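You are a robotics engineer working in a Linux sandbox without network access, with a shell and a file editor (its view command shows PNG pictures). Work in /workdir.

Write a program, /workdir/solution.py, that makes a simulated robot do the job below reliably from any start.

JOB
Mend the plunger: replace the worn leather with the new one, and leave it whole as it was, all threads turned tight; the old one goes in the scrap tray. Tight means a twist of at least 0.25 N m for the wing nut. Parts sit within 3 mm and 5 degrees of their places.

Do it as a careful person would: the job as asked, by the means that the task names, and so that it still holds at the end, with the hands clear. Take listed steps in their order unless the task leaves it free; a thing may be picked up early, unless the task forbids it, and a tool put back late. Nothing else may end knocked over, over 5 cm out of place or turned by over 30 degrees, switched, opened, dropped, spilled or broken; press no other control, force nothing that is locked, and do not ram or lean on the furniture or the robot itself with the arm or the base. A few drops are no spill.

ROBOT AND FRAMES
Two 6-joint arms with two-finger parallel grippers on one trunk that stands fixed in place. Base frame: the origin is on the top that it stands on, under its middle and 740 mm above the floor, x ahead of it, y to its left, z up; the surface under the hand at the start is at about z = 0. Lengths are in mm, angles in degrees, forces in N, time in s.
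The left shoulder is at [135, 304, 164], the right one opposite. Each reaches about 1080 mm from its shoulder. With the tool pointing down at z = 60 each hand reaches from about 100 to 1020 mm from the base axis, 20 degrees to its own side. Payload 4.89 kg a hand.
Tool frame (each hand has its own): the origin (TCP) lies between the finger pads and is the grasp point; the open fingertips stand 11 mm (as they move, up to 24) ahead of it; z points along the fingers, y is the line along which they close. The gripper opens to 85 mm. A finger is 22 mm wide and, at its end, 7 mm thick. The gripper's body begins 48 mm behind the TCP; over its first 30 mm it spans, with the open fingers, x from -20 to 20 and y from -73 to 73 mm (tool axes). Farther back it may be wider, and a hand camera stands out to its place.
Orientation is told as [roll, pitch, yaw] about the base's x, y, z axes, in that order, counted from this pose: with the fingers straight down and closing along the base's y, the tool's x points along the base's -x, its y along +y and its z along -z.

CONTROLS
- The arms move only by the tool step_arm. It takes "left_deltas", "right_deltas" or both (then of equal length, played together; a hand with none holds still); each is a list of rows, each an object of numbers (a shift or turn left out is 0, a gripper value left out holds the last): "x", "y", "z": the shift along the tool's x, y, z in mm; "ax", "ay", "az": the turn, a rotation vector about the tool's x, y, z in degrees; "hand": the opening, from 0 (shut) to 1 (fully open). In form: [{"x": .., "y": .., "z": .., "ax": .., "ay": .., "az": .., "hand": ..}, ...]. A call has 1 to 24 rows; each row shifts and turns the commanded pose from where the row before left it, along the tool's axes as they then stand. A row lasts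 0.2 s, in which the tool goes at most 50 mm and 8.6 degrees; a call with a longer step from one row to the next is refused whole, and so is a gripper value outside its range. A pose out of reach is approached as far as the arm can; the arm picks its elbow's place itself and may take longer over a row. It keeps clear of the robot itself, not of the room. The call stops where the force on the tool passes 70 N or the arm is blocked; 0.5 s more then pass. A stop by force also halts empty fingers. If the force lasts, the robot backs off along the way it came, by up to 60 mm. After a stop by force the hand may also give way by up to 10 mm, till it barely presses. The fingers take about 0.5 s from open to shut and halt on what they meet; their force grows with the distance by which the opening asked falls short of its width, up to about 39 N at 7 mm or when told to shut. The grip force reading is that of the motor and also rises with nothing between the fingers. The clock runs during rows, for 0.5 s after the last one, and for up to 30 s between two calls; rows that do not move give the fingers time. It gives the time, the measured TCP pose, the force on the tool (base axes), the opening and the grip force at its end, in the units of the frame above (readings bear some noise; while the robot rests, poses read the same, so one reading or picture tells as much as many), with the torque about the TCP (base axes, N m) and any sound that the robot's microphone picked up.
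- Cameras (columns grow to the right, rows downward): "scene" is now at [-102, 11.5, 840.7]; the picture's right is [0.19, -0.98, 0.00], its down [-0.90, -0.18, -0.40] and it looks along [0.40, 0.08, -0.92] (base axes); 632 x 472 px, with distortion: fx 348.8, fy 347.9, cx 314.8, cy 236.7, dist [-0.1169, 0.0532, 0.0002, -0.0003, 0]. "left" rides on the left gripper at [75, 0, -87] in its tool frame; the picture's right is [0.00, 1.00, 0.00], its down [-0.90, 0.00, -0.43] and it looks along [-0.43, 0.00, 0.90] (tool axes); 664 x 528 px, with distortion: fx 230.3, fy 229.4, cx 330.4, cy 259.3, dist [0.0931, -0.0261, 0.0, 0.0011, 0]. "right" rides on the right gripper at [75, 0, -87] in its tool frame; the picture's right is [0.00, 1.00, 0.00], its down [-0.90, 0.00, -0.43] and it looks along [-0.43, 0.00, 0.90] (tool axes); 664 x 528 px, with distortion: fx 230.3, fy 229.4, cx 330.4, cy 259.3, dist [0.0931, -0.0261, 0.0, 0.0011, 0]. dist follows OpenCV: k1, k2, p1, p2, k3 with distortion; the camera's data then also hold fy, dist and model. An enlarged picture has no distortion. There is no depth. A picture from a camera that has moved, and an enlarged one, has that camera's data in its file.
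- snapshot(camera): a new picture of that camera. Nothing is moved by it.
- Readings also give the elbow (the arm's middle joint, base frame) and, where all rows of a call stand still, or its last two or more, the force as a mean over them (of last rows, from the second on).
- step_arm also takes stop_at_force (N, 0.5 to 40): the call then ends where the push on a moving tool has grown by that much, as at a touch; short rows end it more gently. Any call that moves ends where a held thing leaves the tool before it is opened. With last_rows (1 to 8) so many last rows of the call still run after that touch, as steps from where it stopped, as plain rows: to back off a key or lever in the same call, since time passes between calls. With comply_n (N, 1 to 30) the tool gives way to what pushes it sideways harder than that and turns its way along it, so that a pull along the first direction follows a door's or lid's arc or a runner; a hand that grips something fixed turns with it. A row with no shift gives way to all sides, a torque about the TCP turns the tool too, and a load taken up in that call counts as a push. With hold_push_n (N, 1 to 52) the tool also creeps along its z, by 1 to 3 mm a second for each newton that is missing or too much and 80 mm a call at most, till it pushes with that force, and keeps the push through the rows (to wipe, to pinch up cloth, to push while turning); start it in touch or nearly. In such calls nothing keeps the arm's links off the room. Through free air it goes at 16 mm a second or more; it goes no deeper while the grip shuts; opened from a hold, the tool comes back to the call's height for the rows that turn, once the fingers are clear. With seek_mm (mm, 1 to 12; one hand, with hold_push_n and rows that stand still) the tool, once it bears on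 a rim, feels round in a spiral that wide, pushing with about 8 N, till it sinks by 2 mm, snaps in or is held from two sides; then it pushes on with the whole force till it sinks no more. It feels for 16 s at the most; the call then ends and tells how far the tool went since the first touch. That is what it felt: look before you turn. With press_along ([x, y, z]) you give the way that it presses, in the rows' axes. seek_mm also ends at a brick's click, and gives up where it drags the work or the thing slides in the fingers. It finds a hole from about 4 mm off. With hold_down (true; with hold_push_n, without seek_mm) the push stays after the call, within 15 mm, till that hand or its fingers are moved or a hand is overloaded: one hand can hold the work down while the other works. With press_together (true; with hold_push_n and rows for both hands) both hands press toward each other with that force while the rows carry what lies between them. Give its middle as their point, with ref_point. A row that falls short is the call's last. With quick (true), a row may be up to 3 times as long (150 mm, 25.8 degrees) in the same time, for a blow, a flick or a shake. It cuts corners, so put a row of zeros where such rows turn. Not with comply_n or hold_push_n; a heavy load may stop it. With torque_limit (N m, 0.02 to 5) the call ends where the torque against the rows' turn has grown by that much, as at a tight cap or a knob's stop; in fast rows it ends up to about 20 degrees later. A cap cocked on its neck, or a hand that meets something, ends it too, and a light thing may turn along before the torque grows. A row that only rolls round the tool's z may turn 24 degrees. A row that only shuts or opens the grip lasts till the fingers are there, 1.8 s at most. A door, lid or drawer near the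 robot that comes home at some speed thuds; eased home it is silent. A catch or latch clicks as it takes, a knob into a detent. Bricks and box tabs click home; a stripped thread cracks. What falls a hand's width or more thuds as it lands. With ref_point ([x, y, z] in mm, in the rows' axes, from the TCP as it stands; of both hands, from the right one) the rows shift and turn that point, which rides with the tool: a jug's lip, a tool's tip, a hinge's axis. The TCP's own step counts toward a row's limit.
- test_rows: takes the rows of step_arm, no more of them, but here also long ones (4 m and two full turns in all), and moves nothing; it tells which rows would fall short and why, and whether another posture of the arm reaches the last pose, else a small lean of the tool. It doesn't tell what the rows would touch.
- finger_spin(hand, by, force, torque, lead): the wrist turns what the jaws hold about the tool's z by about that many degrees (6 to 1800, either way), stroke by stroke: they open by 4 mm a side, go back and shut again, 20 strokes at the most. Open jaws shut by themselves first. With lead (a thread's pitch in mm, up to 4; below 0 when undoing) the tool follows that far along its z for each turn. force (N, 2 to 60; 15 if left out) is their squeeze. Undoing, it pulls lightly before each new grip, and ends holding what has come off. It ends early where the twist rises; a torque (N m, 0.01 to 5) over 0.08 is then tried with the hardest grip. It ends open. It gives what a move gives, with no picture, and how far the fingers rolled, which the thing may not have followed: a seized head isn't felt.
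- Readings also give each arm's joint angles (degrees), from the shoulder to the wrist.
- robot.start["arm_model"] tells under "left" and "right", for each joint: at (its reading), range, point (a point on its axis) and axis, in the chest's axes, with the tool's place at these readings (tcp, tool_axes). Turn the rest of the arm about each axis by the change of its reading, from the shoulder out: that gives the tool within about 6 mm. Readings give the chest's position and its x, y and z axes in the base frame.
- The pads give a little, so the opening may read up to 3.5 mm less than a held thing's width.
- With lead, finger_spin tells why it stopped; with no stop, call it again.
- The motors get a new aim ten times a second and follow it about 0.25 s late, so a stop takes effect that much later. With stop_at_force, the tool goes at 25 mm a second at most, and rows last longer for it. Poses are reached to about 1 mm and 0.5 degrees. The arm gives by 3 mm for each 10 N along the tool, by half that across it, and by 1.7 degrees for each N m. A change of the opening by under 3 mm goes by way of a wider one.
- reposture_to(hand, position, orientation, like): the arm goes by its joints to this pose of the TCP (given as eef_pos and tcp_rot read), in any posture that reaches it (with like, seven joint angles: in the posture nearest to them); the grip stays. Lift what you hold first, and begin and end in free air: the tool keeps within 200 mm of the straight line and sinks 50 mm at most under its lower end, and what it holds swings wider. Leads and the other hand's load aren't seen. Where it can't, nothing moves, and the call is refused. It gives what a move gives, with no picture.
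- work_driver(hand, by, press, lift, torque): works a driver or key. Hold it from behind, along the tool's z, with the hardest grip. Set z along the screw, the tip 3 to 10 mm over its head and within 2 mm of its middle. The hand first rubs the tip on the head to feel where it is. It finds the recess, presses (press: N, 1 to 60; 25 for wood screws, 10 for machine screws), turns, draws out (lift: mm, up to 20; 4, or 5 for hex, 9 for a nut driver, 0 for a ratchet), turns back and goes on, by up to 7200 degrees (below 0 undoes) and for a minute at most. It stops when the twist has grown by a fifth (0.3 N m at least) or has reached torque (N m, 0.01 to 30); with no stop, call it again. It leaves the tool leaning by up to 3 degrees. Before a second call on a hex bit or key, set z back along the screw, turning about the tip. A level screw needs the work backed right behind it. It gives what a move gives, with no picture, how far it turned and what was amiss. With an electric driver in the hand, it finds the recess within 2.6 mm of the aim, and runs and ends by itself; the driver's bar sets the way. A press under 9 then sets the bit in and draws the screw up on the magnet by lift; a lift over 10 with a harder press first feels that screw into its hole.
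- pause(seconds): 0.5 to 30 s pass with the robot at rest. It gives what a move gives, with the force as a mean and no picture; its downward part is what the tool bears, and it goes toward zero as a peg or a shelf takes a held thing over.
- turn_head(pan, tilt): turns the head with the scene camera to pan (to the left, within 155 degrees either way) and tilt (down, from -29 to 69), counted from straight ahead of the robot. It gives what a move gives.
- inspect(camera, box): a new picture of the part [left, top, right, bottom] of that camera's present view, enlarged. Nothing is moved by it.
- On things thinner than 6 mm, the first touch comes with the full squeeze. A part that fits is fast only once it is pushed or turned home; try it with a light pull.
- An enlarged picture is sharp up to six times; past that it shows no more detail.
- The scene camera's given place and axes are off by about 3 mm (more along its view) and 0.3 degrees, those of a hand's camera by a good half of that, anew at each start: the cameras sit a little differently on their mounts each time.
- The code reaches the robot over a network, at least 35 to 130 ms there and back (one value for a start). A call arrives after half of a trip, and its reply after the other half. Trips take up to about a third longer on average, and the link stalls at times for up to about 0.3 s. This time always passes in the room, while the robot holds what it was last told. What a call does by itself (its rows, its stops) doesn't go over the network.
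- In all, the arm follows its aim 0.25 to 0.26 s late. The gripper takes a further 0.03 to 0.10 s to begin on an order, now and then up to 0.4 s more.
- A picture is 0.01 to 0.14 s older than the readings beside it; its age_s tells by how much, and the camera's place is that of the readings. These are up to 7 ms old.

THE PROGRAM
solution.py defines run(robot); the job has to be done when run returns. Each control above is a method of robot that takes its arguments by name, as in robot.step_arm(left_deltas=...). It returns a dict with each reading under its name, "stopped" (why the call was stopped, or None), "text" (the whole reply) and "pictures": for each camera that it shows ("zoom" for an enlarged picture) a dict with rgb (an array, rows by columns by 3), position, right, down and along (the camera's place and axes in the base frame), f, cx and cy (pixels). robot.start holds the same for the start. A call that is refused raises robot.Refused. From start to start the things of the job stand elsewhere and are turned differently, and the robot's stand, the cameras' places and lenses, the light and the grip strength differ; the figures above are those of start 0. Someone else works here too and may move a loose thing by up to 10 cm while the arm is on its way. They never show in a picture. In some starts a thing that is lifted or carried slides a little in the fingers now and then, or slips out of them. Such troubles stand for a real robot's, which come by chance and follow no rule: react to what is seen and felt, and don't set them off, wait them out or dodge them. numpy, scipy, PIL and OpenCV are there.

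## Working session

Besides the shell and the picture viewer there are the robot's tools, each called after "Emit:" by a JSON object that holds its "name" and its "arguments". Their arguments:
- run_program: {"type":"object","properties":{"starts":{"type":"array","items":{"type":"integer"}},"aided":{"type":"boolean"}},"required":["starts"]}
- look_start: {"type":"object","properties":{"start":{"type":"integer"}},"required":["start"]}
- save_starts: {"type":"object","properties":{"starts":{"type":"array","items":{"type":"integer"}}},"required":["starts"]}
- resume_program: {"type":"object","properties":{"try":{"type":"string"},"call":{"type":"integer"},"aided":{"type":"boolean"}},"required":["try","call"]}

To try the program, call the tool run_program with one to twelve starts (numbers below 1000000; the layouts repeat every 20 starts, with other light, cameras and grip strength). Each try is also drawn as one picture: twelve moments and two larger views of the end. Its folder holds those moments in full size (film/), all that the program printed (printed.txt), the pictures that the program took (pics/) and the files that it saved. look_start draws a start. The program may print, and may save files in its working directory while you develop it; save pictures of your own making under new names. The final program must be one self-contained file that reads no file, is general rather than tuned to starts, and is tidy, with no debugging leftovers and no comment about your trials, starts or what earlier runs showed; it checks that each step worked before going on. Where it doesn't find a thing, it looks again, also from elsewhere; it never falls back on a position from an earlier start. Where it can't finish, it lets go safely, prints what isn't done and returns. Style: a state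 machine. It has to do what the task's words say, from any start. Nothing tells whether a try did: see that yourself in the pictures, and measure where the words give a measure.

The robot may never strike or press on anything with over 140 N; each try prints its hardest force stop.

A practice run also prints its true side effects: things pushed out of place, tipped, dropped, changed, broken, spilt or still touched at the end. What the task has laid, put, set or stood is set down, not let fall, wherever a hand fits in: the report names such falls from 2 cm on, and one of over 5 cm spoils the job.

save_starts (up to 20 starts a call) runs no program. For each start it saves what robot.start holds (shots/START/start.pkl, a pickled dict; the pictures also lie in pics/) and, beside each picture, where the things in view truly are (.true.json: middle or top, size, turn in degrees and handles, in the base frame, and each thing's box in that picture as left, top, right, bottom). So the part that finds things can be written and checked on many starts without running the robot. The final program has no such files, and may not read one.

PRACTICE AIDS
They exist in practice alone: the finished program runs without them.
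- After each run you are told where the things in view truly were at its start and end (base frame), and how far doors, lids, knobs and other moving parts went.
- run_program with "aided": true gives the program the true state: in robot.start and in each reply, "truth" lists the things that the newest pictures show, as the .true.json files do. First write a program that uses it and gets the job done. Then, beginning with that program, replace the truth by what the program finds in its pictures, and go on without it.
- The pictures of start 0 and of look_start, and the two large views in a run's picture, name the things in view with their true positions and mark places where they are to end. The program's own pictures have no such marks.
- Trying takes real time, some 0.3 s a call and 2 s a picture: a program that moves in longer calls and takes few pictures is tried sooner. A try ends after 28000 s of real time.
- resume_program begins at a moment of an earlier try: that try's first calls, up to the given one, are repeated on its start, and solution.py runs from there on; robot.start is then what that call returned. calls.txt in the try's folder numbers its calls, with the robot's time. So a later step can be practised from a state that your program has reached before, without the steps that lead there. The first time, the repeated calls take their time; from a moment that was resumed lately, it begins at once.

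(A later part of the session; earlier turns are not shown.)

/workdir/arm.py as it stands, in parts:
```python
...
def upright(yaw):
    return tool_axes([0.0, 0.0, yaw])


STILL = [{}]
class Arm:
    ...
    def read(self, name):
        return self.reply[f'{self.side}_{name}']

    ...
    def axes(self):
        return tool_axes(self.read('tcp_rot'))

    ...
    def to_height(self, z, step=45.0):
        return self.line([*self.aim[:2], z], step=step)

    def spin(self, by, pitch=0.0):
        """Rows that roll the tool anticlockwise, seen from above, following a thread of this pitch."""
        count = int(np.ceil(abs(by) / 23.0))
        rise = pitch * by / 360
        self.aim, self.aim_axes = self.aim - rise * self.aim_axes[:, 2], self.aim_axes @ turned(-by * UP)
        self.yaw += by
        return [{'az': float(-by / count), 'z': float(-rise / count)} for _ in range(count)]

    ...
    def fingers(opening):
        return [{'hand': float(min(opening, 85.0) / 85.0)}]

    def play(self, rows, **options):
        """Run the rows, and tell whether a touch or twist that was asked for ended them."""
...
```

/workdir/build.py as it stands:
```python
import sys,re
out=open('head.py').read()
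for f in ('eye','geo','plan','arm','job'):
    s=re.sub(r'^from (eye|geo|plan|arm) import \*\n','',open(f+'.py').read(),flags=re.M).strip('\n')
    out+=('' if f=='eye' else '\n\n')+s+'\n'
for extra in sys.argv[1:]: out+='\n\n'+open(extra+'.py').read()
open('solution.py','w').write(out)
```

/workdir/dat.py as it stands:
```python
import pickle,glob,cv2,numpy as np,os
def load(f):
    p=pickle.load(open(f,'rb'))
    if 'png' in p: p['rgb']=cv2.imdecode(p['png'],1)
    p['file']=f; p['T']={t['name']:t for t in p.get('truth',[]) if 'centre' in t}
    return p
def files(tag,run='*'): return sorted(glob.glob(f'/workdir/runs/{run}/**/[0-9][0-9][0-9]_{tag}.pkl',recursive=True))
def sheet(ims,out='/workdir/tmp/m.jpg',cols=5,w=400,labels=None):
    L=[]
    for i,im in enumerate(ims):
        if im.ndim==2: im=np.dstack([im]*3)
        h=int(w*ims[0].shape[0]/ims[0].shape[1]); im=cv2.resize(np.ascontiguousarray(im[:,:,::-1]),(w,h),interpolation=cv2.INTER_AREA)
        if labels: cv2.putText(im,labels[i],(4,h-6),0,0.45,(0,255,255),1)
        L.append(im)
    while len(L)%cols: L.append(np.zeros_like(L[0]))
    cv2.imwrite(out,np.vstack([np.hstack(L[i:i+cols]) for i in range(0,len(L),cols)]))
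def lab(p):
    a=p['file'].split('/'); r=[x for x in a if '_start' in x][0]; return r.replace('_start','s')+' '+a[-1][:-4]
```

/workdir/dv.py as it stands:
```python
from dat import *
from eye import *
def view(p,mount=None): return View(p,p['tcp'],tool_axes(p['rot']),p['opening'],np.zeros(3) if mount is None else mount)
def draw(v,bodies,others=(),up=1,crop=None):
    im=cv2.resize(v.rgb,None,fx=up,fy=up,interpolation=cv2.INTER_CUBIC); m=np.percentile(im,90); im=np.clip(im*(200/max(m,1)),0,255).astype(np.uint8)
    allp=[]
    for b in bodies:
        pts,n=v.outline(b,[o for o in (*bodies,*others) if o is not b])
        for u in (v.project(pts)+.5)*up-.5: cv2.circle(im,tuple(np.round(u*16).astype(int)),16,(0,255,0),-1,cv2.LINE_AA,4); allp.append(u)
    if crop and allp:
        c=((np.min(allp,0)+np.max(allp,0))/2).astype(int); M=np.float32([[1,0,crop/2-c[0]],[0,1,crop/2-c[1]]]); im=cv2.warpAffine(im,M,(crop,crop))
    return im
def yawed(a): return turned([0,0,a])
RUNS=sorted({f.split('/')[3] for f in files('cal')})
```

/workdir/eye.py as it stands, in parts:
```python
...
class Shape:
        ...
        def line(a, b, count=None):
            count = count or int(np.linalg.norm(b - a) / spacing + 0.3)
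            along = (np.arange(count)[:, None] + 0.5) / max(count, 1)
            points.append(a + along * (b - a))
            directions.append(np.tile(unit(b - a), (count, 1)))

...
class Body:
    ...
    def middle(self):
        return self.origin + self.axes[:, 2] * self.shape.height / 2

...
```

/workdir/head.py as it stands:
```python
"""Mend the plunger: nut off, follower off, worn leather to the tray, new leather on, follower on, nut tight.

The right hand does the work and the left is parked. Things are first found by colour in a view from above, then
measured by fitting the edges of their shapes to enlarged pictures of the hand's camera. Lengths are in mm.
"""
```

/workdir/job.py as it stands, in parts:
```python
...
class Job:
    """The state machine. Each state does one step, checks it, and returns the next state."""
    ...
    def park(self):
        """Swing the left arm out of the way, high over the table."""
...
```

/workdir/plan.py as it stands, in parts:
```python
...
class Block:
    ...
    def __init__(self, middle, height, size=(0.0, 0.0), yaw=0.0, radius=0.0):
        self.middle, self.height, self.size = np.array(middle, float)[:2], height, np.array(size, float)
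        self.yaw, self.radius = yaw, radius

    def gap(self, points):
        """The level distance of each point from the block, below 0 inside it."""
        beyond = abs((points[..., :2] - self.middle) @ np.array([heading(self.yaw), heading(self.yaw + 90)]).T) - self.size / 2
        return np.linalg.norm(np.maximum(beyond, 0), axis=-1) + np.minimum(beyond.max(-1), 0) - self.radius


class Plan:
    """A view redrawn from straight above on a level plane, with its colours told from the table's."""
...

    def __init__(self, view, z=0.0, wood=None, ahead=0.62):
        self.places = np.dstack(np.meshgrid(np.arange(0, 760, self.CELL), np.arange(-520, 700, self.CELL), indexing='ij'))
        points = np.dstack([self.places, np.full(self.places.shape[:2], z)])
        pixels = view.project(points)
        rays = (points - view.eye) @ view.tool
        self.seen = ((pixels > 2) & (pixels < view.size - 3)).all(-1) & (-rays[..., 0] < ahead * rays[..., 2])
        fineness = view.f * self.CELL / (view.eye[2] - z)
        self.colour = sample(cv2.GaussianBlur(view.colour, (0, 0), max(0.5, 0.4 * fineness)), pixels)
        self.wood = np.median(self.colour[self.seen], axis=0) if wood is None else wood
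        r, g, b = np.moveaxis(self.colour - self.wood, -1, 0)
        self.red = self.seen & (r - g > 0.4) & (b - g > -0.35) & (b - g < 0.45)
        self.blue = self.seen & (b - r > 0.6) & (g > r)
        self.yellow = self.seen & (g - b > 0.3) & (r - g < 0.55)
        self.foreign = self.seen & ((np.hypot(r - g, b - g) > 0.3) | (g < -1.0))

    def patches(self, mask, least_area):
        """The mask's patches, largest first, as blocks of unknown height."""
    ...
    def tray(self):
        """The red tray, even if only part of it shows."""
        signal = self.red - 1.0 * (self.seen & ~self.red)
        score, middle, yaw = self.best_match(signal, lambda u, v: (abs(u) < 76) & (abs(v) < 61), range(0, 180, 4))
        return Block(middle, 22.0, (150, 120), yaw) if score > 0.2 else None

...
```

View /workdir/tmp/m.jpg

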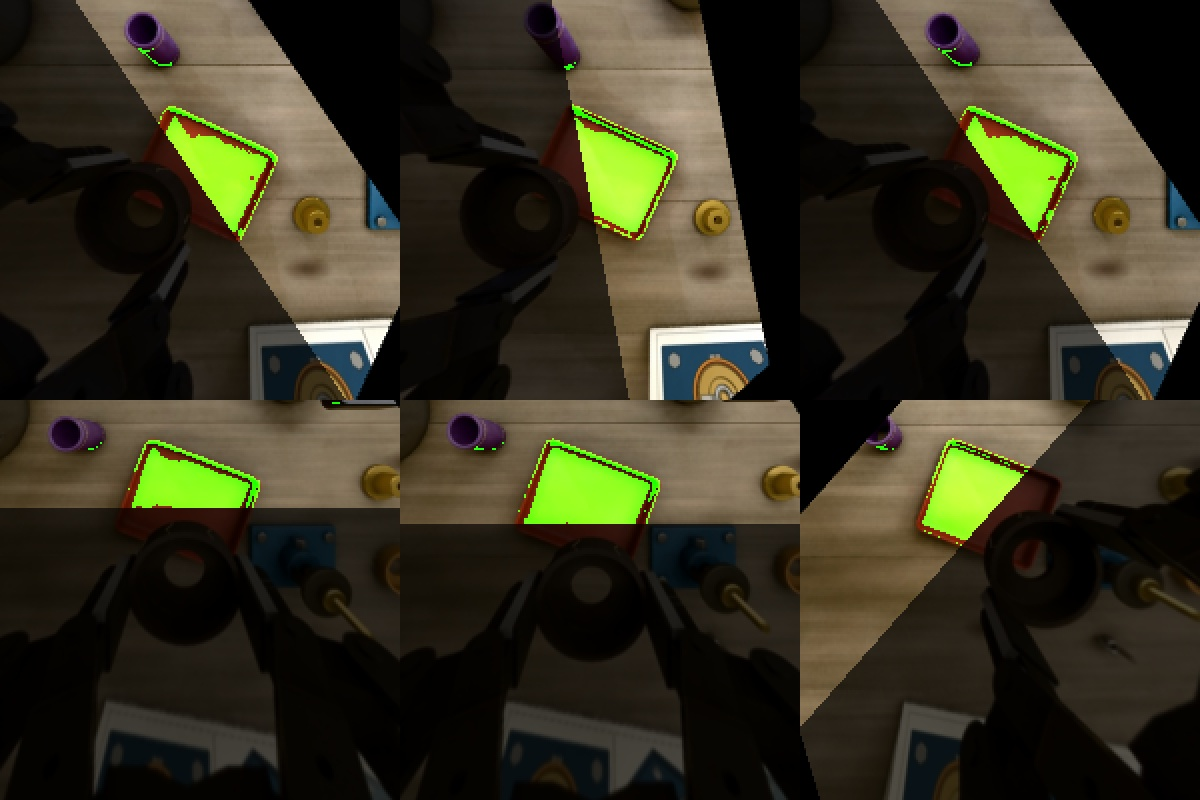

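```bash
cd /workdir; python - <<'E'
s=open('plan.py').read()
s=s.replace("def __init__(self, view, z=0.0, wood=None, ahead=0.62):","def __init__(self, view, z=0.0, wood=None):")
s=s.replace("(-rays[..., 0] < ahead * rays[..., 2])","(-rays[..., 0] < 0.62 * rays[..., 2])")
s=s.replace("(b - g > -0.35) & (b - g < 0.45)","(b - g > -0.35) & (b - g < 0.65 * (r - g))")
s=s.replace("""        self.foreign = self.seen & ((np.hypot(r - g, b - g) > 0.3) | (g < -1.0))""","""        self.dark = self.seen & (r < -0.7) & (g < -0.7)
        self.foreign = self.seen & ((np.hypot(r - g, b - g) > 0.3) | (g < -1.0))""")
s=s.replace("signal = self.red - 1.0 * (self.seen & ~self.red)","signal = self.red - 1.0 * (self.seen & ~self.red & ~self.dark)")
open('plan.py','w').write(s)
E
cat > t10.py <<'E'
from dv import *
from plan import *
ims=[]
for run in ('013_start0','013_start1'):
    p=load(files('overview',run)[0]); wood=Plan(view(p)).wood
    for i,f in enumerate(files('tray_is_at',run)[:12]):
        p=load(f); v=view(p,p['mount']); P=Plan(v,14.,wood); t=P.tray()
        print(lab(p),p['tcp'],t and (t.middle-p['T']['scrap tray']['centre'][:2],t.yaw),p['T']['scrap tray']['yaw']%180)
        im=np.clip(np.exp(P.colour)-10,0,255).astype(np.uint8); im[~P.seen]//=3; im[P.red,1]=255; im[P.dark,2]=255
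        if i<3 or p['tcp'][2]<100: ims.append(im[20:220,60:260])
for f in files('sv_open')+files('overview'):
    p=load(f); v=view(p); P=Plan(v,14.); t=P.tray()
    print(lab(p),t and (t.middle-p['T']['scrap tray']['centre'][:2],t.yaw),p['T']['scrap tray']['yaw']%180)
sheet(ims,cols=4,w=300)
E
python t10.py
```

```text
013s0 134_tray_is_at [ 262.4 -120.8  159.2] (array([2.5, 0. ]), 64) 65.0
013s0 135_tray_is_at [ 297.6 -123.5  159.5] (array([0. , 2.5]), 64) 65.0
013s0 136_tray_is_at [ 258.8 -123.1  159.8] (array([2.5, 0. ]), 64) 65.0
013s0 137_tray_is_at [ 296.5 -123.4  159.7] (array([0. , 2.5]), 64) 65.0
013s0 138_tray_is_at [ 259.3 -123.4  159.7] (array([2.5, 0. ]), 64) 65.0
013s0 139_tray_is_at [ 297.3 -123.5  159.7] (array([0. , 2.5]), 64) 65.0
013s0 140_tray_is_at [ 259.1 -123.3  159.4] (array([2.5, 0. ]), 64) 65.0
013s0 141_tray_is_at [ 294.4 -126.1  159.4] (array([0., 0.]), 64) 65.0
013s0 142_tray_is_at [ 259.3 -123.1  159. ] (array([0., 0.]), 64) 65.0
013s0 143_tray_is_at [ 294.8 -125.8  159.5] (array([0., 0.]), 64) 65.0
013s0 144_tray_is_at [ 259.5 -123.1  160.1] (array([0., 0.]), 64) 65.0
013s0 145_tray_is_at [ 294.9 -125.8  159.8] (array([0., 0.]), 64) 65.0
013s1 146_tray_is_at [ 172.5 -141.4  160.3] (array([24.5,  3.5]), 176) 69.0
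013s1 147_tray_is_at [ 193.1 -132.8  160. ] (array([2. , 3.5]), 68) 69.0
013s1 148_tray_is_at [ 189.6 -145.7  160. ] (array([2., 6.]), 68) 69.0
013s1 149_tray_is_at [ 179.3 -131.2  160.9] (array([2. , 3.5]), 68) 69.0
013s1 150_tray_is_at [ 198.9 -150.4  160.5] (array([2., 6.]), 68) 69.0
013s1 151_tray_is_at [ 180.1 -130.3  160.6] (array([2. , 3.5]), 68) 69.0
013s1 152_tray_is_at [ 199.4 -150.2  159.6] (array([2., 6.]), 68) 69.0
013s1 153_tray_is_at [ 179.6 -131.   159.9] (array([2. , 3.5]), 68) 69.0
013s1 154_tray_is_at [ 199.  -151.5  160. ] (array([2., 6.]), 68) 69.0
013s1 155_tray_is_at [ 179.  -131.6  159.6] (array([2., 6.]), 68) 69.0
013s1 156_tray_is_at [ 191.8 -131.4  160.4] (array([2. , 3.5]), 68) 69.0
013s1 157_tray_is_at [ 181.6 -132.2  160.3] (array([2. , 3.5]), 68) 69.0Traceback (most recent call last):
  File "/workdir/t10.py", line 13, in <module>
    print(lab(p),t and (t.middle-p['T']['scrap tray']['centre'][:2],t.yaw),p['T']['scrap tray']['yaw']%180)
                                 ~~~~~~^^^^^^^^^^^^^^
KeyError: 'scrap tray'
```

View /workdir/tmp/m.jpg

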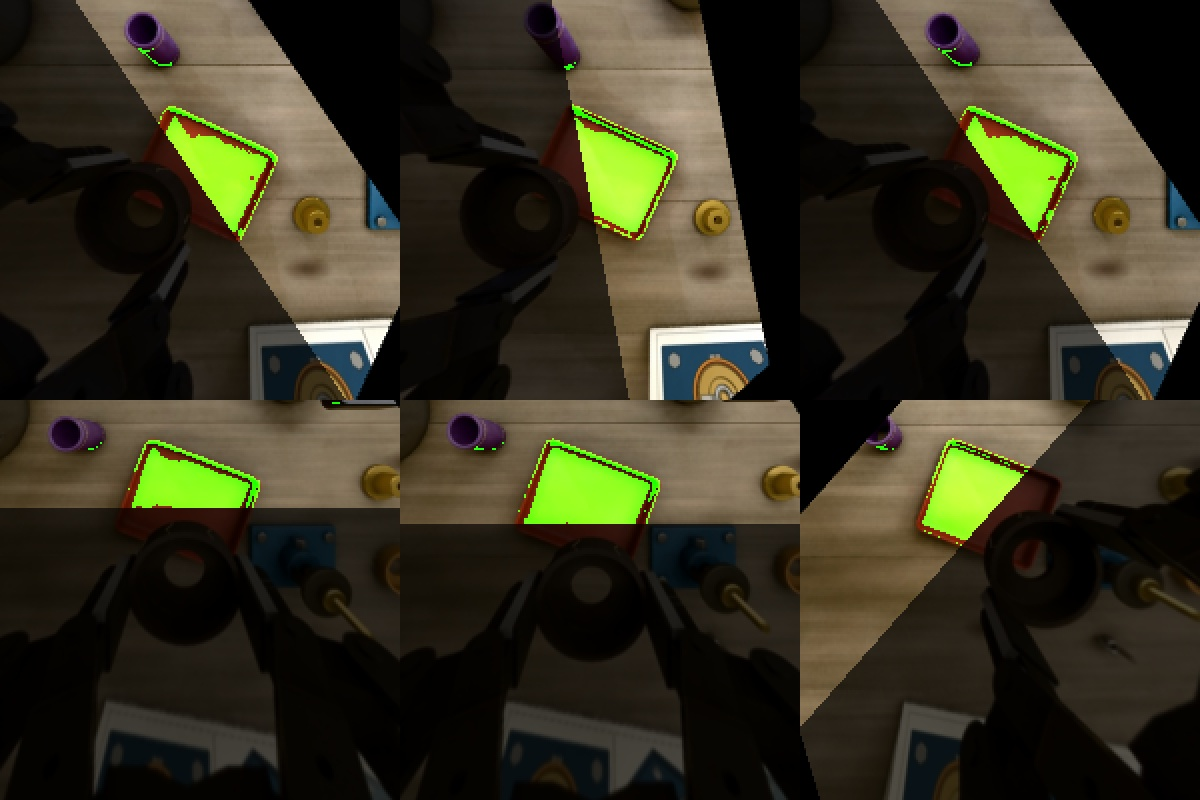

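```bash
cd /workdir; sed -i "s/    print(lab(p),t and (t.middle-p\['T'\]\['scrap tray'\]\['centre'\]\[:2\],t.yaw),p\['T'\]\['scrap tray'\]\['yaw'\]%180)/    T=p['T'].get('scrap tray'); print(lab(p),t and T and (t.middle-T['centre'][:2],t.yaw,T['yaw']%180))/" t10.py; python t10.py | tail -13
```

```text
013s1 157_tray_is_at [ 181.6 -132.2  160.3] (array([2. , 3.5]), 68) 69.0
012s110 002_sv_open None
012s111 002_sv_open None
012s112 002_sv_open None
012s113 002_sv_open None
012s114 002_sv_open (array([-0.5, -3. ]), 56, 57.0)
012s115 002_sv_open (array([ 1. , -5.5]), 64, 63.0)
012s116 002_sv_open None
012s117 002_sv_open None
012s118 002_sv_open None
012s119 002_sv_open None
013s0 001_overview (array([-2.5, -5. ]), 64, 65.0)
013s1 001_overview None
```

View /workdir/tmp/m.jpg

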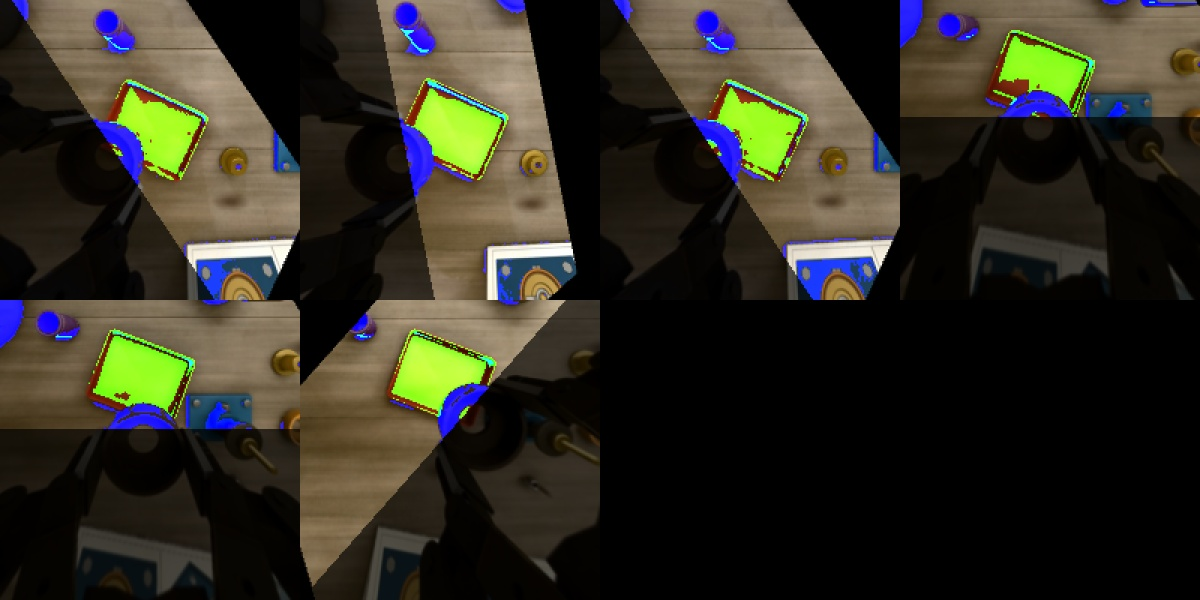

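```bash
cd /workdir; cat > t11.py <<'E'
from dv import *
from plan import *
import matplotlib; matplotlib.use('Agg')
E
python t11.py 2>&1 | tail -1; cat > t11.py <<'E'
from dv import *
from plan import *
im=np.full((800,800,3),255,np.uint8)
def put(c,col):
    for r,g,b in c[::3]: cv2.circle(im,(int(200+250*(r-g)),int(400-250*(b-g))),1,col,-1)
cv2.line(im,(200,0),(200,800),(0,0,0)); cv2.line(im,(0,400),(800,400),(0,0,0))
for k in range(-3,5): cv2.line(im,(200+125*k,395),(200+125*k,405),(0,0,0)); cv2.line(im,(195,400+125*k),(205,400+125*k),(0,0,0))
for run in sorted({f.split('/')[3] for f in files('sv_open')+files('overview')}):
    p=load((files('overview',run)+files('sv_open',run))[0]); wood=Plan(view(p)).wood
    for f in files('tray_is_at',run)[:4]+[p['file']]:
        p=load(f); P=Plan(view(p),14.,wood); t=P.tray()
        put((P.colour-wood)[(t.gap(P.places)<-8)&P.seen&~P.dark],(0,0,255))
    P=Plan(view(p),8.,wood)
    for b in P.patches(P.yellow,700):
        if b.size[0]<110 and b.middle[0]<450: put((P.colour-wood)[(b.gap(P.places)<-8)&P.seen],(0,160,0))
    put((P.colour-wood)[P.seen&(P.places[...,0]<420)&(P.places[...,0]>150)&(abs(P.places[...,1])<350)][::20],(255,0,0))
cv2.imwrite('tmp/m.jpg',im)
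E
python t11.py
```

```text
ModuleNotFoundError: No module named 'matplotlib'
```

View /workdir/tmp/m.jpg

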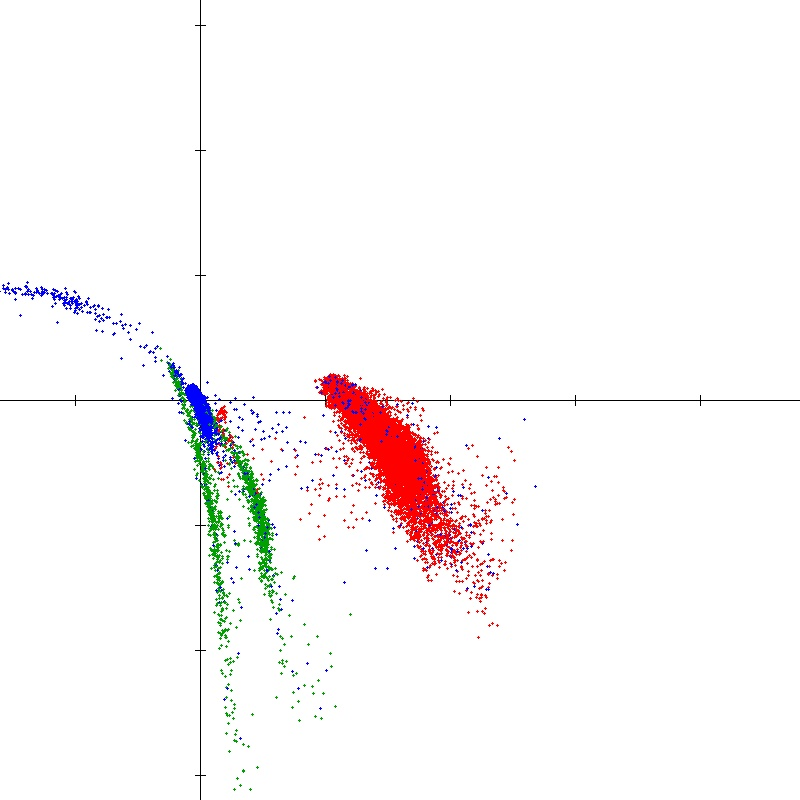

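```bash
cd /workdir; python - <<'E'
s=open('plan.py').read()
s=s.replace("(r - g > 0.4) & (b - g > -0.35) & (b - g < 0.65 * (r - g))","(r - g > 0.37) & (g - b < 1.1 * (r - g)) & (b - g < 0.65 * (r - g))")
s=s.replace("(g - b > 0.3) & (r - g < 0.55)","(g - b > 0.3) & ~self.red")
open('plan.py','w').write(s)
E
python t10.py | awk '{print $(NF-4),$(NF-3),$(NF-2),$(NF-1),$NF}' | tr '\n' ';'; echo; grep -v "pick_out\|hunt<find<unscrew\|comes_free<uns\|turn_nut<uns\|grip_nut<uns" runs/013_start1/data/log.txt | cut -c1-200 | sed 's/play<//; s/ F\[.*\] T/ T/' | awk 'NR>30' | grep -v "fly<carry<scrap_worn" | head -90
```

```text
0. , -2.5]), 64) 65.0;159.5] (array([0., 0.]), 64) 65.0;0. , -2.5]), 64) 65.0;159.7] (array([0., 0.]), 64) 65.0;0. , -2.5]), 64) 65.0;159.7] (array([0., 0.]), 64) 65.0;0. , -2.5]), 64) 65.0;159.4] (array([0., 0.]), 64) 65.0;0. , -2.5]), 64) 65.0;159.5] (array([0., 0.]), 64) 65.0;0. , -2.5]), 64) 65.0;159.8] (array([0., 0.]), 64) 65.0;160.3] (array([-0.5, -1.5]), 68) 69.0;2. , -1.5]), 68) 69.0;] (array([2., 1.]), 68) 69.0;160.9] (array([-0.5, -1.5]), 68) 69.0;160.5] (array([2., 1.]), 68) 69.0;2. , -1.5]), 68) 69.0;159.6] (array([-0.5, -1.5]), 68) 69.0;2. , -1.5]), 68) 69.0;] (array([2., 1.]), 68) 69.0;159.6] (array([-0.5, -1.5]), 68) 69.0;2. , -1.5]), 68) 69.0;2. , -1.5]), 68) 69.0;
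M 321 fly<find<unscrew [252.7, -0.5, 160.9] e[ 2.7 -0.6  0. ] y-90 T-0.02 o53.3   
  S pic98 measure<find<unscrew [250.    0.1  95.5] y90 t0.7 q0.81
  C wing nut False 
  V measure wing nut None true ([250.0, 0.0, 105.0], -90.0, 0)
  C wing nut False 
  V measure wing nut None true ([250.0, 0.0, 105.0], -90.0, 0)
M 447 recover [255.7, 328.3, 322.4] e[ 0.1 -0.1 -0.1] y0 T0.0 o85.2   
M 447 recover [255.7, 328.3, 322.5] e[ 0.1 -0.1  0. ] y0 T-0.01 o85.2   
M 452 fly<find<unscrew [247.4, 2.0, 159.6] e[-2.6  1.9 -1.3] y90 T0.02 o53.2   
  S pic139 measure<find<unscrew [249.9   1.7  92.2] y90 t2.1 q0.80
  C wing nut True 
  V measure wing nut [250.    0.1 105.3] y90 t0.0 true ([250.0, 0.0, 105.0], -90.0, 0)
M 575 carry<lay_aside<lay_nut [247.7, 0.6, 135.7] e[-2.3  0.5 -0.2] y90 T0.01 o15.4 ([247.0, 3.0, 121.0], 67.0, 0)  
M 577 fly<carry<lay_aside<lay_nut [360.5, 22.6, 161.8] e[-2.8  2.5  1.8] y90 T0.0 o15.4 ([360.0, 25.0, 147.0], 67.0, 0)  
M 578 set_down<lay_aside<lay_nut [357.6, 22.3, 56.2] e[-5.7  2.2  1.8] y90 T-0.02 o15.4 ([358.0, 24.0, 41.0], 67.0, 0)  
M 581 set_down<lay_aside<lay_nut [360.9, 22.1, 26.1] e[-2.4  2.   7.7] y90 T-0.02 o15.4 ([361.0, 24.0, 11.0], 67.0, 0) stopped in row 10 (right hand): the force on the tool chan
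M 582 let_go<set_down<lay_aside<lay_nut [361.0, 22.4, 66.0] e[ 0.1  0.3 -0.1] y90 T0.05 o32.7   
  S pic140 measure<set_down<lay_aside<lay_nut [361.   24.4   0.4] y-113 t0.1 q0.74
  C wing nut True 
  V measure wing nut [361.   24.7  10.8] y-113 t0.0 true ([361.0, 24.0, 11.0], 67.0, 0)
M 586 fly<take<lay_aside<lay_follower [249.3, -1.5, 159.4] e[-0.7 -1.6 -0.6] y90 T0.0 o32.7   
M 588 fly<find<take<lay_aside<lay_follower [248.7, -0.7, 145.5] e[-1.3 -0.8 -0.3] y90 T0.02 o48.0   
  S pic141 measure<find<take<lay_aside<lay_follower [250.1  -0.2  68.3] y-0 t0.0 q0.89
  C follower True 
  V measure follower [250.1  -0.2  81.5] y-0 t0.0 true ([250.0, 0.0, 81.0], -90.0, 0)
M 591 settle<take<lay_aside<lay_follower [248.5, -0.9, 105.9] e[-1.6 -0.7 -0.2] y90 T-0.01 o48.0   
M 592 settle<take<lay_aside<lay_follower [249.9, 0.2, 106.7] e[-1.5 -0.2  0.4] y90 T0.01 o48.0   
M 593 settle<take<lay_aside<lay_follower [250.5, -0.3, 106.4] e[-1.  -0.4  0.6] y90 T0.01 o48.0   
M 594 settle<take<lay_aside<lay_follower [250.5, -0.4, 105.7] e[-0.7 -0.6  0.2] y90 T-0.02 o48.0   
M 595 close_on<take<lay_aside<lay_follower [250.4, -0.5, 105.8] e[-0.8 -0.7  0.3] y90 T0.01 o26.9   
M 598 carry<lay_aside<lay_follower [248.6, 0.4, 149.3] e[-2.6  0.2  2. ] y90 T-0.02 o26.9 ([249.0, 1.0, 125.0], -90.0, 0)  
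M 600 fly<carry<lay_aside<lay_follower [154.1, 114.9, 160.3] e[ 0.5 -0.1  0.3] y90 T0.01 o26.9 ([154.0, 115.0, 136.0], -90.0, 0)  
M 601 set_down<lay_aside<lay_follower [154.9, 114.0, 64.9] e[ 1.3 -1.  -0.9] y90 T0.02 o26.9 ([155.0, 114.0, 41.0], -90.0, 0)  
M 604 set_down<lay_aside<lay_follower [154.3, 116.1, 37.6] e[0.7 1.1 7.8] y90 T0.01 o26.9 ([154.0, 116.0, 13.0], -90.0, 0) stopped in row 10 (right hand): the force on the tool 
M 605 let_go<set_down<lay_aside<lay_follower [151.5, 114.2, 78.0] e[-2.8 -1.9  0.4] y90 T0.01 o42.4   
  S pic142 measure<set_down<lay_aside<lay_follower [154.2 116.5  -0.1] y90 t0.2 q0.92
  C follower True 
  V measure follower [154.2 116.5  13.2] y90 t0.0 true ([154.0, 116.0, 13.0], -90.0, 0)
M 609 fly<take<scrap_worn [250.1, -0.8, 161.0] e[ 0.1 -0.9  1. ] y12 T0.03 o42.4   
M 611 fly<find<take<scrap_worn [248.5, -0.3, 127.1] e[-1.5 -0.4  1.1] y12 T0.03 o76.4   
  S pic143 measure<find<take<scrap_worn [250.6  -0.   63.9] y-1 t0.1 q0.88
  C worn leather False 
  V measure worn leather None true ([251.0, 0.0, 72.0], -90.0, 0)
M 614 fly<hunt<find<take<scrap_worn [249.3, 0.5, 161.0] e[-0.7  0.4  1. ] y0 T0.0 o85.3   
  S pic144 measure<hunt<find<take<scrap_worn [250.4  -0.3  64. ] y-1 t0.0 q0.87
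  C worn leather True 
  V measure worn leather [250.4  -0.3  72. ] y-1 t0.0 true ([251.0, 0.0, 72.0], -90.0, 0)
M 616 fly<find<take<scrap_worn [249.1, -0.3, 126.4] e[-1.3 -0.   0.4] y0 T-0.01 o76.6   
  S pic145 measure<find<take<scrap_worn [250.6   0.1  64. ] y-0 t0.0 q0.85
  C worn leather True 
  V measure worn leather [250.6   0.1  72. ] y-0 t0.0 true ([251.0, 0.0, 72.0], -90.0, 0)
M 620 settle<take<scrap_worn [249.8, 0.4, 86.1] e[-0.8  0.3  0.1] y0 T0.0 o76.6   
M 620 settle<take<scrap_worn [251.0, -1.0, 86.3] e[-0.2 -0.8  0.4] y0 T-0.01 o76.6   
M 621 settle<take<scrap_worn [250.2, -0.1, 86.2] e[-0.6 -0.8  0.6] y0 T0.02 o76.6   
M 622 settle<take<scrap_worn [250.9, 0.4, 86.1] e[-0.2 -0.5  0.7] y0 T-0.03 o76.6   
M 624 close_on<take<scrap_worn [250.9, 0.4, 86.1] e[-0.2 -0.5  0.7] y0 T0.03 o56.1   
M 626 carry<scrap_worn [250.1, -0.1, 130.8] e[-1.  -1.  -0.7] y0 T-0.01 o56.1 ([249.0, 0.0, 117.0], -89.0, 0)  
M 646 recover [180.1, -130.3, 160.6] e[ 0.1 -0.3  0.6] y2 T0.02 o56.1 ([179.0, -130.0, 147.0], -87.0, 0)  
M 647 recover [180.1, -130.3, 160.6] e[ 0.1 -0.3  0.6] y2 T0.0 o56.1 ([179.0, -130.0, 147.0], -87.0, 0)  
M 667 recover [181.7, -132.2, 160.3] e[-0.8 -2.2  0.3] y2 T0.01 o56.1 ([181.0, -132.0, 146.0], -87.0, 0)  
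M 668 recover [181.7, -132.2, 160.3] e[-0.8 -2.2  0.3] y2 T-0.01 o56.1 ([181.0, -132.0, 146.0], -87.0, 0)  
M 674 recover [189.3, -149.0, 160.2] e[0. 0. 0.] y48 T-0.01 o0.2 ([189.0, -150.0, 12.0], -7.0, 0)  
M 676 let_go<recover [189.5, -149.4, 201.2] e[ 0.2 -0.4  1. ] y48 T0.03 o76.1   
M 677 recover [189.5, -149.4, 201.2] e[ 0.2 -0.4  1. ] y48 T-0.01 o76.1   
M 679 fly<find<take<scrap_worn [191.2, -138.6, 62.0] e[-0.1  0.2  0. ] y48 T0.0 o76.1   
  S pic159 measure<find<take<scrap_worn [ 189.  -150.3    4. ] y-1 t0.0 q0.89
  C worn leather True 
  V measure worn leather [ 189.  -150.3   12.1] y-1 t0.0 true ([189.0, -150.0, 12.0], -7.0, 0)
M 681 fly<find<take<scrap_worn [189.5, -149.3, 65.8] e[ 0.5  1.  -0.2] y58 T0.02 o76.1   
  S pic160 measure<find<take<scrap_worn [ 189.  -150.1    4. ] y-2 t0.1 q0.87
  C worn leather True 
  V measure worn leather [ 189.  -150.1   12. ] y-2 t0.0 true ([189.0, -150.0, 12.0], -7.0, 0)
M 685 settle<take<scrap_worn [190.3, -149.0, 35.6] e[1.3 1.1 9.6] y58 T0.0 o76.4  stopped in row 3 (right hand): the force on the tool changed by as muc 
M 686 recover [190.3, -149.1, 35.6] e[ 0.  -0.1  0. ] y58 T0.04 o76.4   
M 688 recover [190.2, -150.7, 157.6] e[-0.1 -1.7 -2.4] y58 T0.0 o75.9   
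M 689 fly<find<take<scrap_worn [189.7, -151.2, 64.3] e[ 0.7 -1.1 -1.7] y58 T0.0 o75.9   
  S pic161 measure<find<take<scrap_worn [ 188.9 -150.1    3.8] y-2 t0.1 q0.88
  C worn leather True 
  V measure worn leather [ 188.9 -150.2   12.1] y-2 t0.0 true ([189.0, -150.0, 12.0], -7.0, 0)
M 691 fly<find<take<scrap_worn [189.7, -151.3, 64.3] e[ 0.8 -1.1 -1.7] y58 T0.03 o75.9   
  S pic162 measure<find<take<scrap_worn [ 188.9 -150.2    3.9] y-2 t0.1 q0.89
  C worn leather True 
  V measure worn leather [ 188.9 -150.3   12. ] y-2 t0.0 true ([189.0, -150.0, 12.0], -7.0, 0)
M 695 settle<take<scrap_worn [189.8, -151.0, 36.0] e[ 0.9 -0.7 10. ] y58 T-0.01 o75.9  stopped in row 2 (right hand): the force on the tool changed by as muc 
M 696 recover [189.8, -151.1, 36.2] e[ 0.  -0.1  0.2] y58 T-0.02 o75.9   
M 698 recover [191.4, -149.5, 157.6] e[ 1.6  1.5 -2.4] y58 T-0.01 o75.9   
M 700 fly<find<take<scrap_worn [189.1, -148.8, 67.6] e[0.2 1.5 1.6] y58 T0.0 o75.9   
  S pic163 measure<find<take<scrap_worn [ 188.4 -150.1    3.9] y-1 t0.0 q0.88
  C worn leather True 
  V measure worn leather [ 188.4 -150.1   12.1] y-1 t0.0 true ([189.0, -150.0, 12.0], -7.0, 0)awk: cmd. line:1: (FILENAME=- FNR=25) fatal: attempt to access field -1
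```

```bash
cd /workdir; ls runs; sed -n 1,12p runs/013_start1/calls.txt | cut -c1-250; cat lib0.py | head -70; grep "^M" runs/013_start1/data/log.txt | cut -c1-120 | sed 's/play<//; s/ F\[.*\] T/ T/' | head -40
```

```text
002_start1
003_start0
004_start0
005_start0
006_start0
007_start0
008_start0
009_start0
010_start0
010_start6
011_start1
011_start2
011_start3
011_start4
011_start5
011_start7
011_start8
011_start9
012_start110
012_start111
012_start112
012_start113
012_start114
012_start115
012_start116
012_start117
012_start118
012_start119
013_start0
013_start1
1 5.5 s step_arm
2 7.1 s step_arm
3 10.3 s step_arm
4 10.4 s inspect
5 13.1 s inspect
6 13.8 s inspect
7 15.7 s step_arm
8 19.7 s step_arm
9 19.8 s inspect
10 22.5 s step_arm
11 22.6 s inspect
12 25.3 s step_arm
import numpy as np, cv2, pickle
from scipy.spatial.transform import Rotation as Rot
R0 = np.diag([-1.0, 1.0, -1.0])
def rpy_to_R(rpy): return Rot.from_euler('xyz', rpy, degrees=True).as_matrix() @ R0
def R_to_rpy(R): return Rot.from_matrix(R @ R0.T).as_euler('xyz', degrees=True)
class Arm:
    def __init__(s, robot, side):
        s.r = robot; s.side = side; s.last = robot.start
    def upd(s, rep):
        if s.side + '_eef_pos' in rep: s.last = rep
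        return rep
    @property
    def p(s): return np.array(s.last[s.side + '_eef_pos'], float)
    @property
    def R(s): return rpy_to_R(s.last[s.side + '_tcp_rot'])
    def rows(s, p, R, step=45., astep=8., hand=None, p0=None, R0_=None):
        p0 = s.p if p0 is None else p0; Ra = s.R if R0_ is None else R0_
        rv = Rot.from_matrix(Ra.T @ R).as_rotvec(degrees=True)
        n = int(max(1, np.ceil(np.linalg.norm(p - p0) / step), np.ceil(np.linalg.norm(rv) / astep)))
        out = []
        for i in range(n):
            Ri = Ra @ Rot.from_rotvec(rv * i / n, degrees=True).as_matrix()
            d = Ri.T @ (p - p0) / n
            row = dict(x=d[0], y=d[1], z=d[2], ax=rv[0] / n, ay=rv[1] / n, az=rv[2] / n)
            if hand is not None: row['hand'] = hand
            out.append({k: float(v) for k, v in row.items()})
        return out
    def step(s, rows, **kw):
        for i in range(0, len(rows), 24):
            rep = s.upd(s.r.step_arm(**{s.side + '_deltas': rows[i:i + 24]}, **kw))
            if rep['stopped']: print('STOPPED', rep['stopped']); break
        return rep
    def go(s, p, rpy=None, hand=None, step=45., **kw):
        R = s.R if rpy is None else rpy_to_R(rpy)
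        return s.step(s.rows(np.array(p, float), R, hand=hand, step=step), **kw)
    def show(s, tag=''):
        l = s.last; k = s.side
        print(tag, 't', l['time_s'], 'p', l[k+'_eef_pos'], 'r', l[k+'_tcp_rot'], 'F', l[k+'_wrist_force'], 'T', l[k+'_wrist_torque'], 'op', l[k+'_opening'], 'gf', l[k+'_grasp_force'], 'q', l[k+'_joint angles'], l['stopped'])
def save(name, pic):
    cv2.imwrite(name + '.png', pic['rgb'][:, :, ::-1])
    pickle.dump(pic, open(name + '.pkl', 'wb'))
def look_pose(cam, target):
    cam = np.array(cam, float); a = np.array(target, float) - cam; a /= np.linalg.norm(a)
    d = np.array([0, 0, 1.0]) - a[2] * a; d /= np.linalg.norm(d); r = np.cross(d, a)
    C = np.array([[0, 1, 0], [-0.9029, 0, -0.4298], [-0.4298, 0, 0.9029]]).T
    R = np.stack([r, d, a], 1) @ C.T
    R = Rot.from_matrix(R).as_matrix()
    return cam - R @ np.array([75, 0, -87.]), R
def tr(rep, names=('wing nut', 'follower', 'worn leather', 'new leather')):
    for t in rep.get('truth', []):
        if t['name'] in names: print('   truth', t)
def extra(rep):
    print('   |', ' | '.join(l for l in rep['text'].split('\n') if not l.startswith(('left_', 'right_', 'chest', 'head', 'time'))))
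def wrap(a): return (a + 180) % 360 - 180
def yaw_of(A):
    q = A.last[A.side + '_joint angles']
    rough = q[0] - q[6] if A.side == 'right' else q[6] - q[0]
    return rough + wrap(A.last[A.side + '_tcp_rot'][2] - rough)
def mv(A, p, yaw=None, hand=None, step=45., fine=0, **kw):
    p = np.array(p, float)
    for it in range(1 + fine):
        y0 = yaw_of(A); y1 = y0 if yaw is None else yaw; yaw = y1
        p0 = A.p; Ra = A.R
        if it and np.linalg.norm(p - p0) < 0.35 and np.linalg.norm(Rot.from_matrix(Ra.T @ rpy_to_R([0, 0, y1])).as_rotvec(degrees=True)) < 0.35: break
        n = int(max(1, np.ceil(np.linalg.norm(p - p0) / step), np.ceil(abs(y1 - y0) / 8)))
        rows = []
        for i in range(1, n + 1):
            Rb = rpy_to_R([0, 0, y0 + (y1 - y0) * i / n])
            d = Ra.T @ (p - p0) / n; rv = Rot.from_matrix(Ra.T @ Rb).as_rotvec(degrees=True)
            row = dict(x=d[0], y=d[1], z=d[2], ax=rv[0], ay=rv[1], az=rv[2])
M 6 park [512.6, -227.7, 324.5] e[ 0.   0.2 -0.1] y0 T-0.03 o85.1   
M 7 park [512.6, -227.8, 324.5] e[ 0.   0.1 -0.1] y0 T0.01 o85.1   
M 10 overview<survey [338.2, 50.6, 419.9] e[-1.8  0.6 -0.1] y0 T0.0 o85.1   
M 16 calibrate [245.0, -1.2, 418.5] e[-2.3 -1.5 -1.5] y0 T0.01 o85.1   
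M 20 calibrate [246.2, -0.2, 167.5] e[-1.1 -0.5 -2.5] y184 T-0.01 o85.1   
M 22 calibrate [247.0, -0.0, 169.3] e[-0.3 -0.3 -0.7] y94 T-0.02 o85.1   
M 25 calibrate [246.2, 0.7, 169.0] e[-1.1  0.4 -1. ] y4 T0.03 o85.1   
M 28 calibrate [246.9, 0.1, 169.7] e[-0.4 -0.2 -0.3] y-86 T0.0 o85.1   
M 33 fly<find<unscrew [250.0, -0.7, 160.6] e[-0.  -0.8 -0.3] y-90 T0.04 o53.0   
M 38 fly<hunt<find<unscrew [249.6, -0.7, 159.6] e[-0.4 -0.8 -0.4] y0 T0.02 o85.3   
M 41 fly<hunt<find<unscrew [248.9, -2.2, 320.5] e[-1.1 -2.3  0.5] y0 T-0.02 o85.3   
M 60 fly<hunt<find<unscrew [248.9, -0.3, 319.6] e[-1.1 -0.4 -0.4] y150 T0.0 o85.3   
M 80 fly<hunt<find<unscrew [248.8, -0.4, 319.4] e[-1.2 -0.5 -0.6] y0 T0.02 o85.3   
M 98 fly<hunt<find<unscrew [249.0, -219.0, 318.7] e[-1.   0.9 -1.3] y0 T-0.04 o85.3   
M 102 fly<hunt<find<unscrew [468.0, 0.8, 319.2] e[-2.   0.7 -0.8] y0 T0.03 o85.3   
M 107 fly<hunt<find<unscrew [248.5, 219.6, 320.3] e[-1.5 -0.5  0.3] y0 T-0.01 o85.3   
M 112 fly<hunt<find<unscrew [198.8, -219.8, 320.3] e[-1.2  0.1  0.3] y0 T0.02 o85.3   
M 118 fly<hunt<find<unscrew [468.6, -109.6, 321.3] e[-1.4  0.3  1.3] y0 T-0.03 o85.3   
M 123 fly<hunt<find<unscrew [469.4, 109.7, 319.0] e[-0.6 -0.4 -1. ] y0 T0.03 o85.3   
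M 127 fly<hunt<find<unscrew [197.7, 218.0, 320.5] e[-2.3 -2.1  0.5] y0 T0.0 o85.3   
M 134 fly<hunt<find<unscrew [468.9, -221.4, 320.5] e[-1.1 -1.5  0.5] y0 T-0.03 o85.3   
M 139 fly<hunt<find<unscrew [468.6, 218.6, 319.4] e[-1.4 -1.5 -0.6] y0 T-0.03 o85.3   
M 145 fly<hunt<find<unscrew [249.3, -300.7, 322.5] e[-0.7 -0.7  2.5] y0 T0.01 o85.3   
M 151 fly<hunt<find<unscrew [250.0, 329.1, 320.6] e[-0.  -1.   0.6] y0 T0.0 o85.3   
M 156 fly<hunt<find<unscrew [579.1, 109.6, 319.5] e[-0.9 -0.5 -0.5] y0 T0.02 o85.3   
M 161 fly<hunt<find<unscrew [201.4, -298.2, 320.7] e[1.4 1.8 0.7] y0 T-0.02 o85.3   
M 169 fly<hunt<find<unscrew [199.1, 309.5, 320.9] e[ -0.9 -20.6   0.9] y0 T-0.04 o85.3   
M 170 recover [199.3, 309.3, 320.9] e[ 0.2 -0.2  0. ] y0 T0.0 o85.3   
M 171 recover [199.3, 309.3, 320.9] e[ 0.2 -0.2  0. ] y0 T-0.01 o85.3   
M 176 fly<find<unscrew [251.6, 2.2, 159.3] e[ 1.6  2.1 -1.6] y90 T0.01 o53.5   
M 180 fly<hunt<find<unscrew [251.3, 2.0, 158.2] e[ 1.3  1.9 -1.8] y0 T-0.01 o84.8   
M 183 fly<hunt<find<unscrew [249.9, 0.1, 318.0] e[-0.1  0.  -2. ] y0 T0.0 o84.8   
M 202 fly<hunt<find<unscrew [251.1, 1.3, 319.0] e[ 1.1  1.2 -1. ] y150 T-0.01 o84.8   
M 222 fly<hunt<find<unscrew [251.4, 0.6, 319.1] e[ 1.4  0.5 -0.9] y0 T-0.02 o84.8   
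M 241 fly<hunt<find<unscrew [250.9, -218.4, 319.0] e[ 0.9  1.5 -1. ] y0 T0.01 o84.8   
M 245 fly<hunt<find<unscrew [470.2, 0.4, 319.5] e[ 0.2  0.3 -0.5] y0 T0.0 o84.8   
M 250 fly<hunt<find<unscrew [250.1, 223.9, 319.2] e[ 0.1  3.8 -0.8] y0 T0.01 o84.8   
M 255 fly<hunt<find<unscrew [200.6, -218.4, 318.1] e[ 0.6  1.5 -1.9] y0 T-0.01 o84.8   
M 262 fly<hunt<find<unscrew [470.0, -110.4, 317.7] e[-0.  -0.5 -2.3] y0 T0.01 o84.8   
M 266 fly<hunt<find<unscrew [471.3, 110.4, 318.2] e[ 1.3  0.3 -1.8] y0 T-0.02 o84.8   
```

```bash
cd /workdir; cat > x1.py <<'E'
def run(robot):
    np.set_printoptions(precision=1, suppress=True, linewidth=200)
    j=Job(robot); j.park(); a=j.arm; f=open('log.txt','w')
    def show(t): print(t,f"t{a.reply['time_s']:.1f}",'e',a.pos-a.aim,'r',np.round(Rotation.from_matrix(a.axes@a.aim_axes.T).as_rotvec(degrees=True),1),file=f)
    a.play(a.line([300,0,200],upright(0))); show('go')
    for yaw in (0,90):
      a.play(a.spin(yaw-a.yaw)); show('spin')
      for k in range(3):
        a.play(a.to_height(160)); show('down'); a.play(STILL*3); show('  still')
        a.play(a.to_height(260)); show('up'); a.play(STILL*3); show('  still')
      for k in range(2):
        a.play(a.line([400,0,260])); show('x+'); a.play(a.line([300,0,260])); show('x-')
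        a.play(a.line([300,100,260])); show('y+'); a.play(a.line([300,0,260])); show('y-')
      for k in range(2):
        a.play(a.to_height(220),stop_at_force=8); show('slow down')
        a.play(a.to_height(260),stop_at_force=8); show('slow up')
      for k in range(2):
        a.play(a.fingers(0)); show('shut'); a.play(a.fingers(60)); show('open')
      for d in ((1,0,0),(1,0,0),(1,0,0),(-1,0,0),(-1,0,0),(-1,0,0),(-1,0,0),(0,1,0),(0,1,0),(0,1,0),(0,-1,0),(0,-1,0),(0,-1,0)):
        p=a.pos; a.play(a.line(a.aim+d)); show(f'small {d} moved {a.pos-p}')
    f.close()
E
python build.py x1
```

```text
(no output)
```

Emit:
{"name": "run_program", "arguments": {"starts": [1], "aided": true}}

```text
start 1: the program ran to its end; ended at 109 s after 86 calls; force stops 0; side effects: none; picture: runs/014_start1/film.png
truly, at the start (base frame, mm): new leather middle [264.0, 137.0, 8.0], turned 153.0 degrees; scrap tray top [178.0, -136.0, 4.0], turned -111.0 degrees; pump barrel middle [612.0, 430.0, 140.0], turned -55.0 degrees; leaflet middle [574.0, -56.0, 133.0], turned -102.0 degrees
truly, at the end (base frame, mm): new leather middle [264.0, 137.0, 8.0], turned 153.0 degrees; follower middle [250.0, 0.0, 81.0], turned -90.0 degrees; wing nut middle [250.0, 0.0, 105.0], turned -90.0 degrees; worn leather middle [250.0, 0.0, 72.0], turned -90.0 degrees; scrap tray top [178.0, -136.0, 4.0], turned -111.0 degrees; scrap tray middle [178.0, -136.0, 11.0], turned -111.0 degrees; leaflet middle [574.0, -56.0, 133.0], turned -102.0 degrees; woven grip middle [93.0, -263.0, 28.0], turned -54.0 degrees
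```

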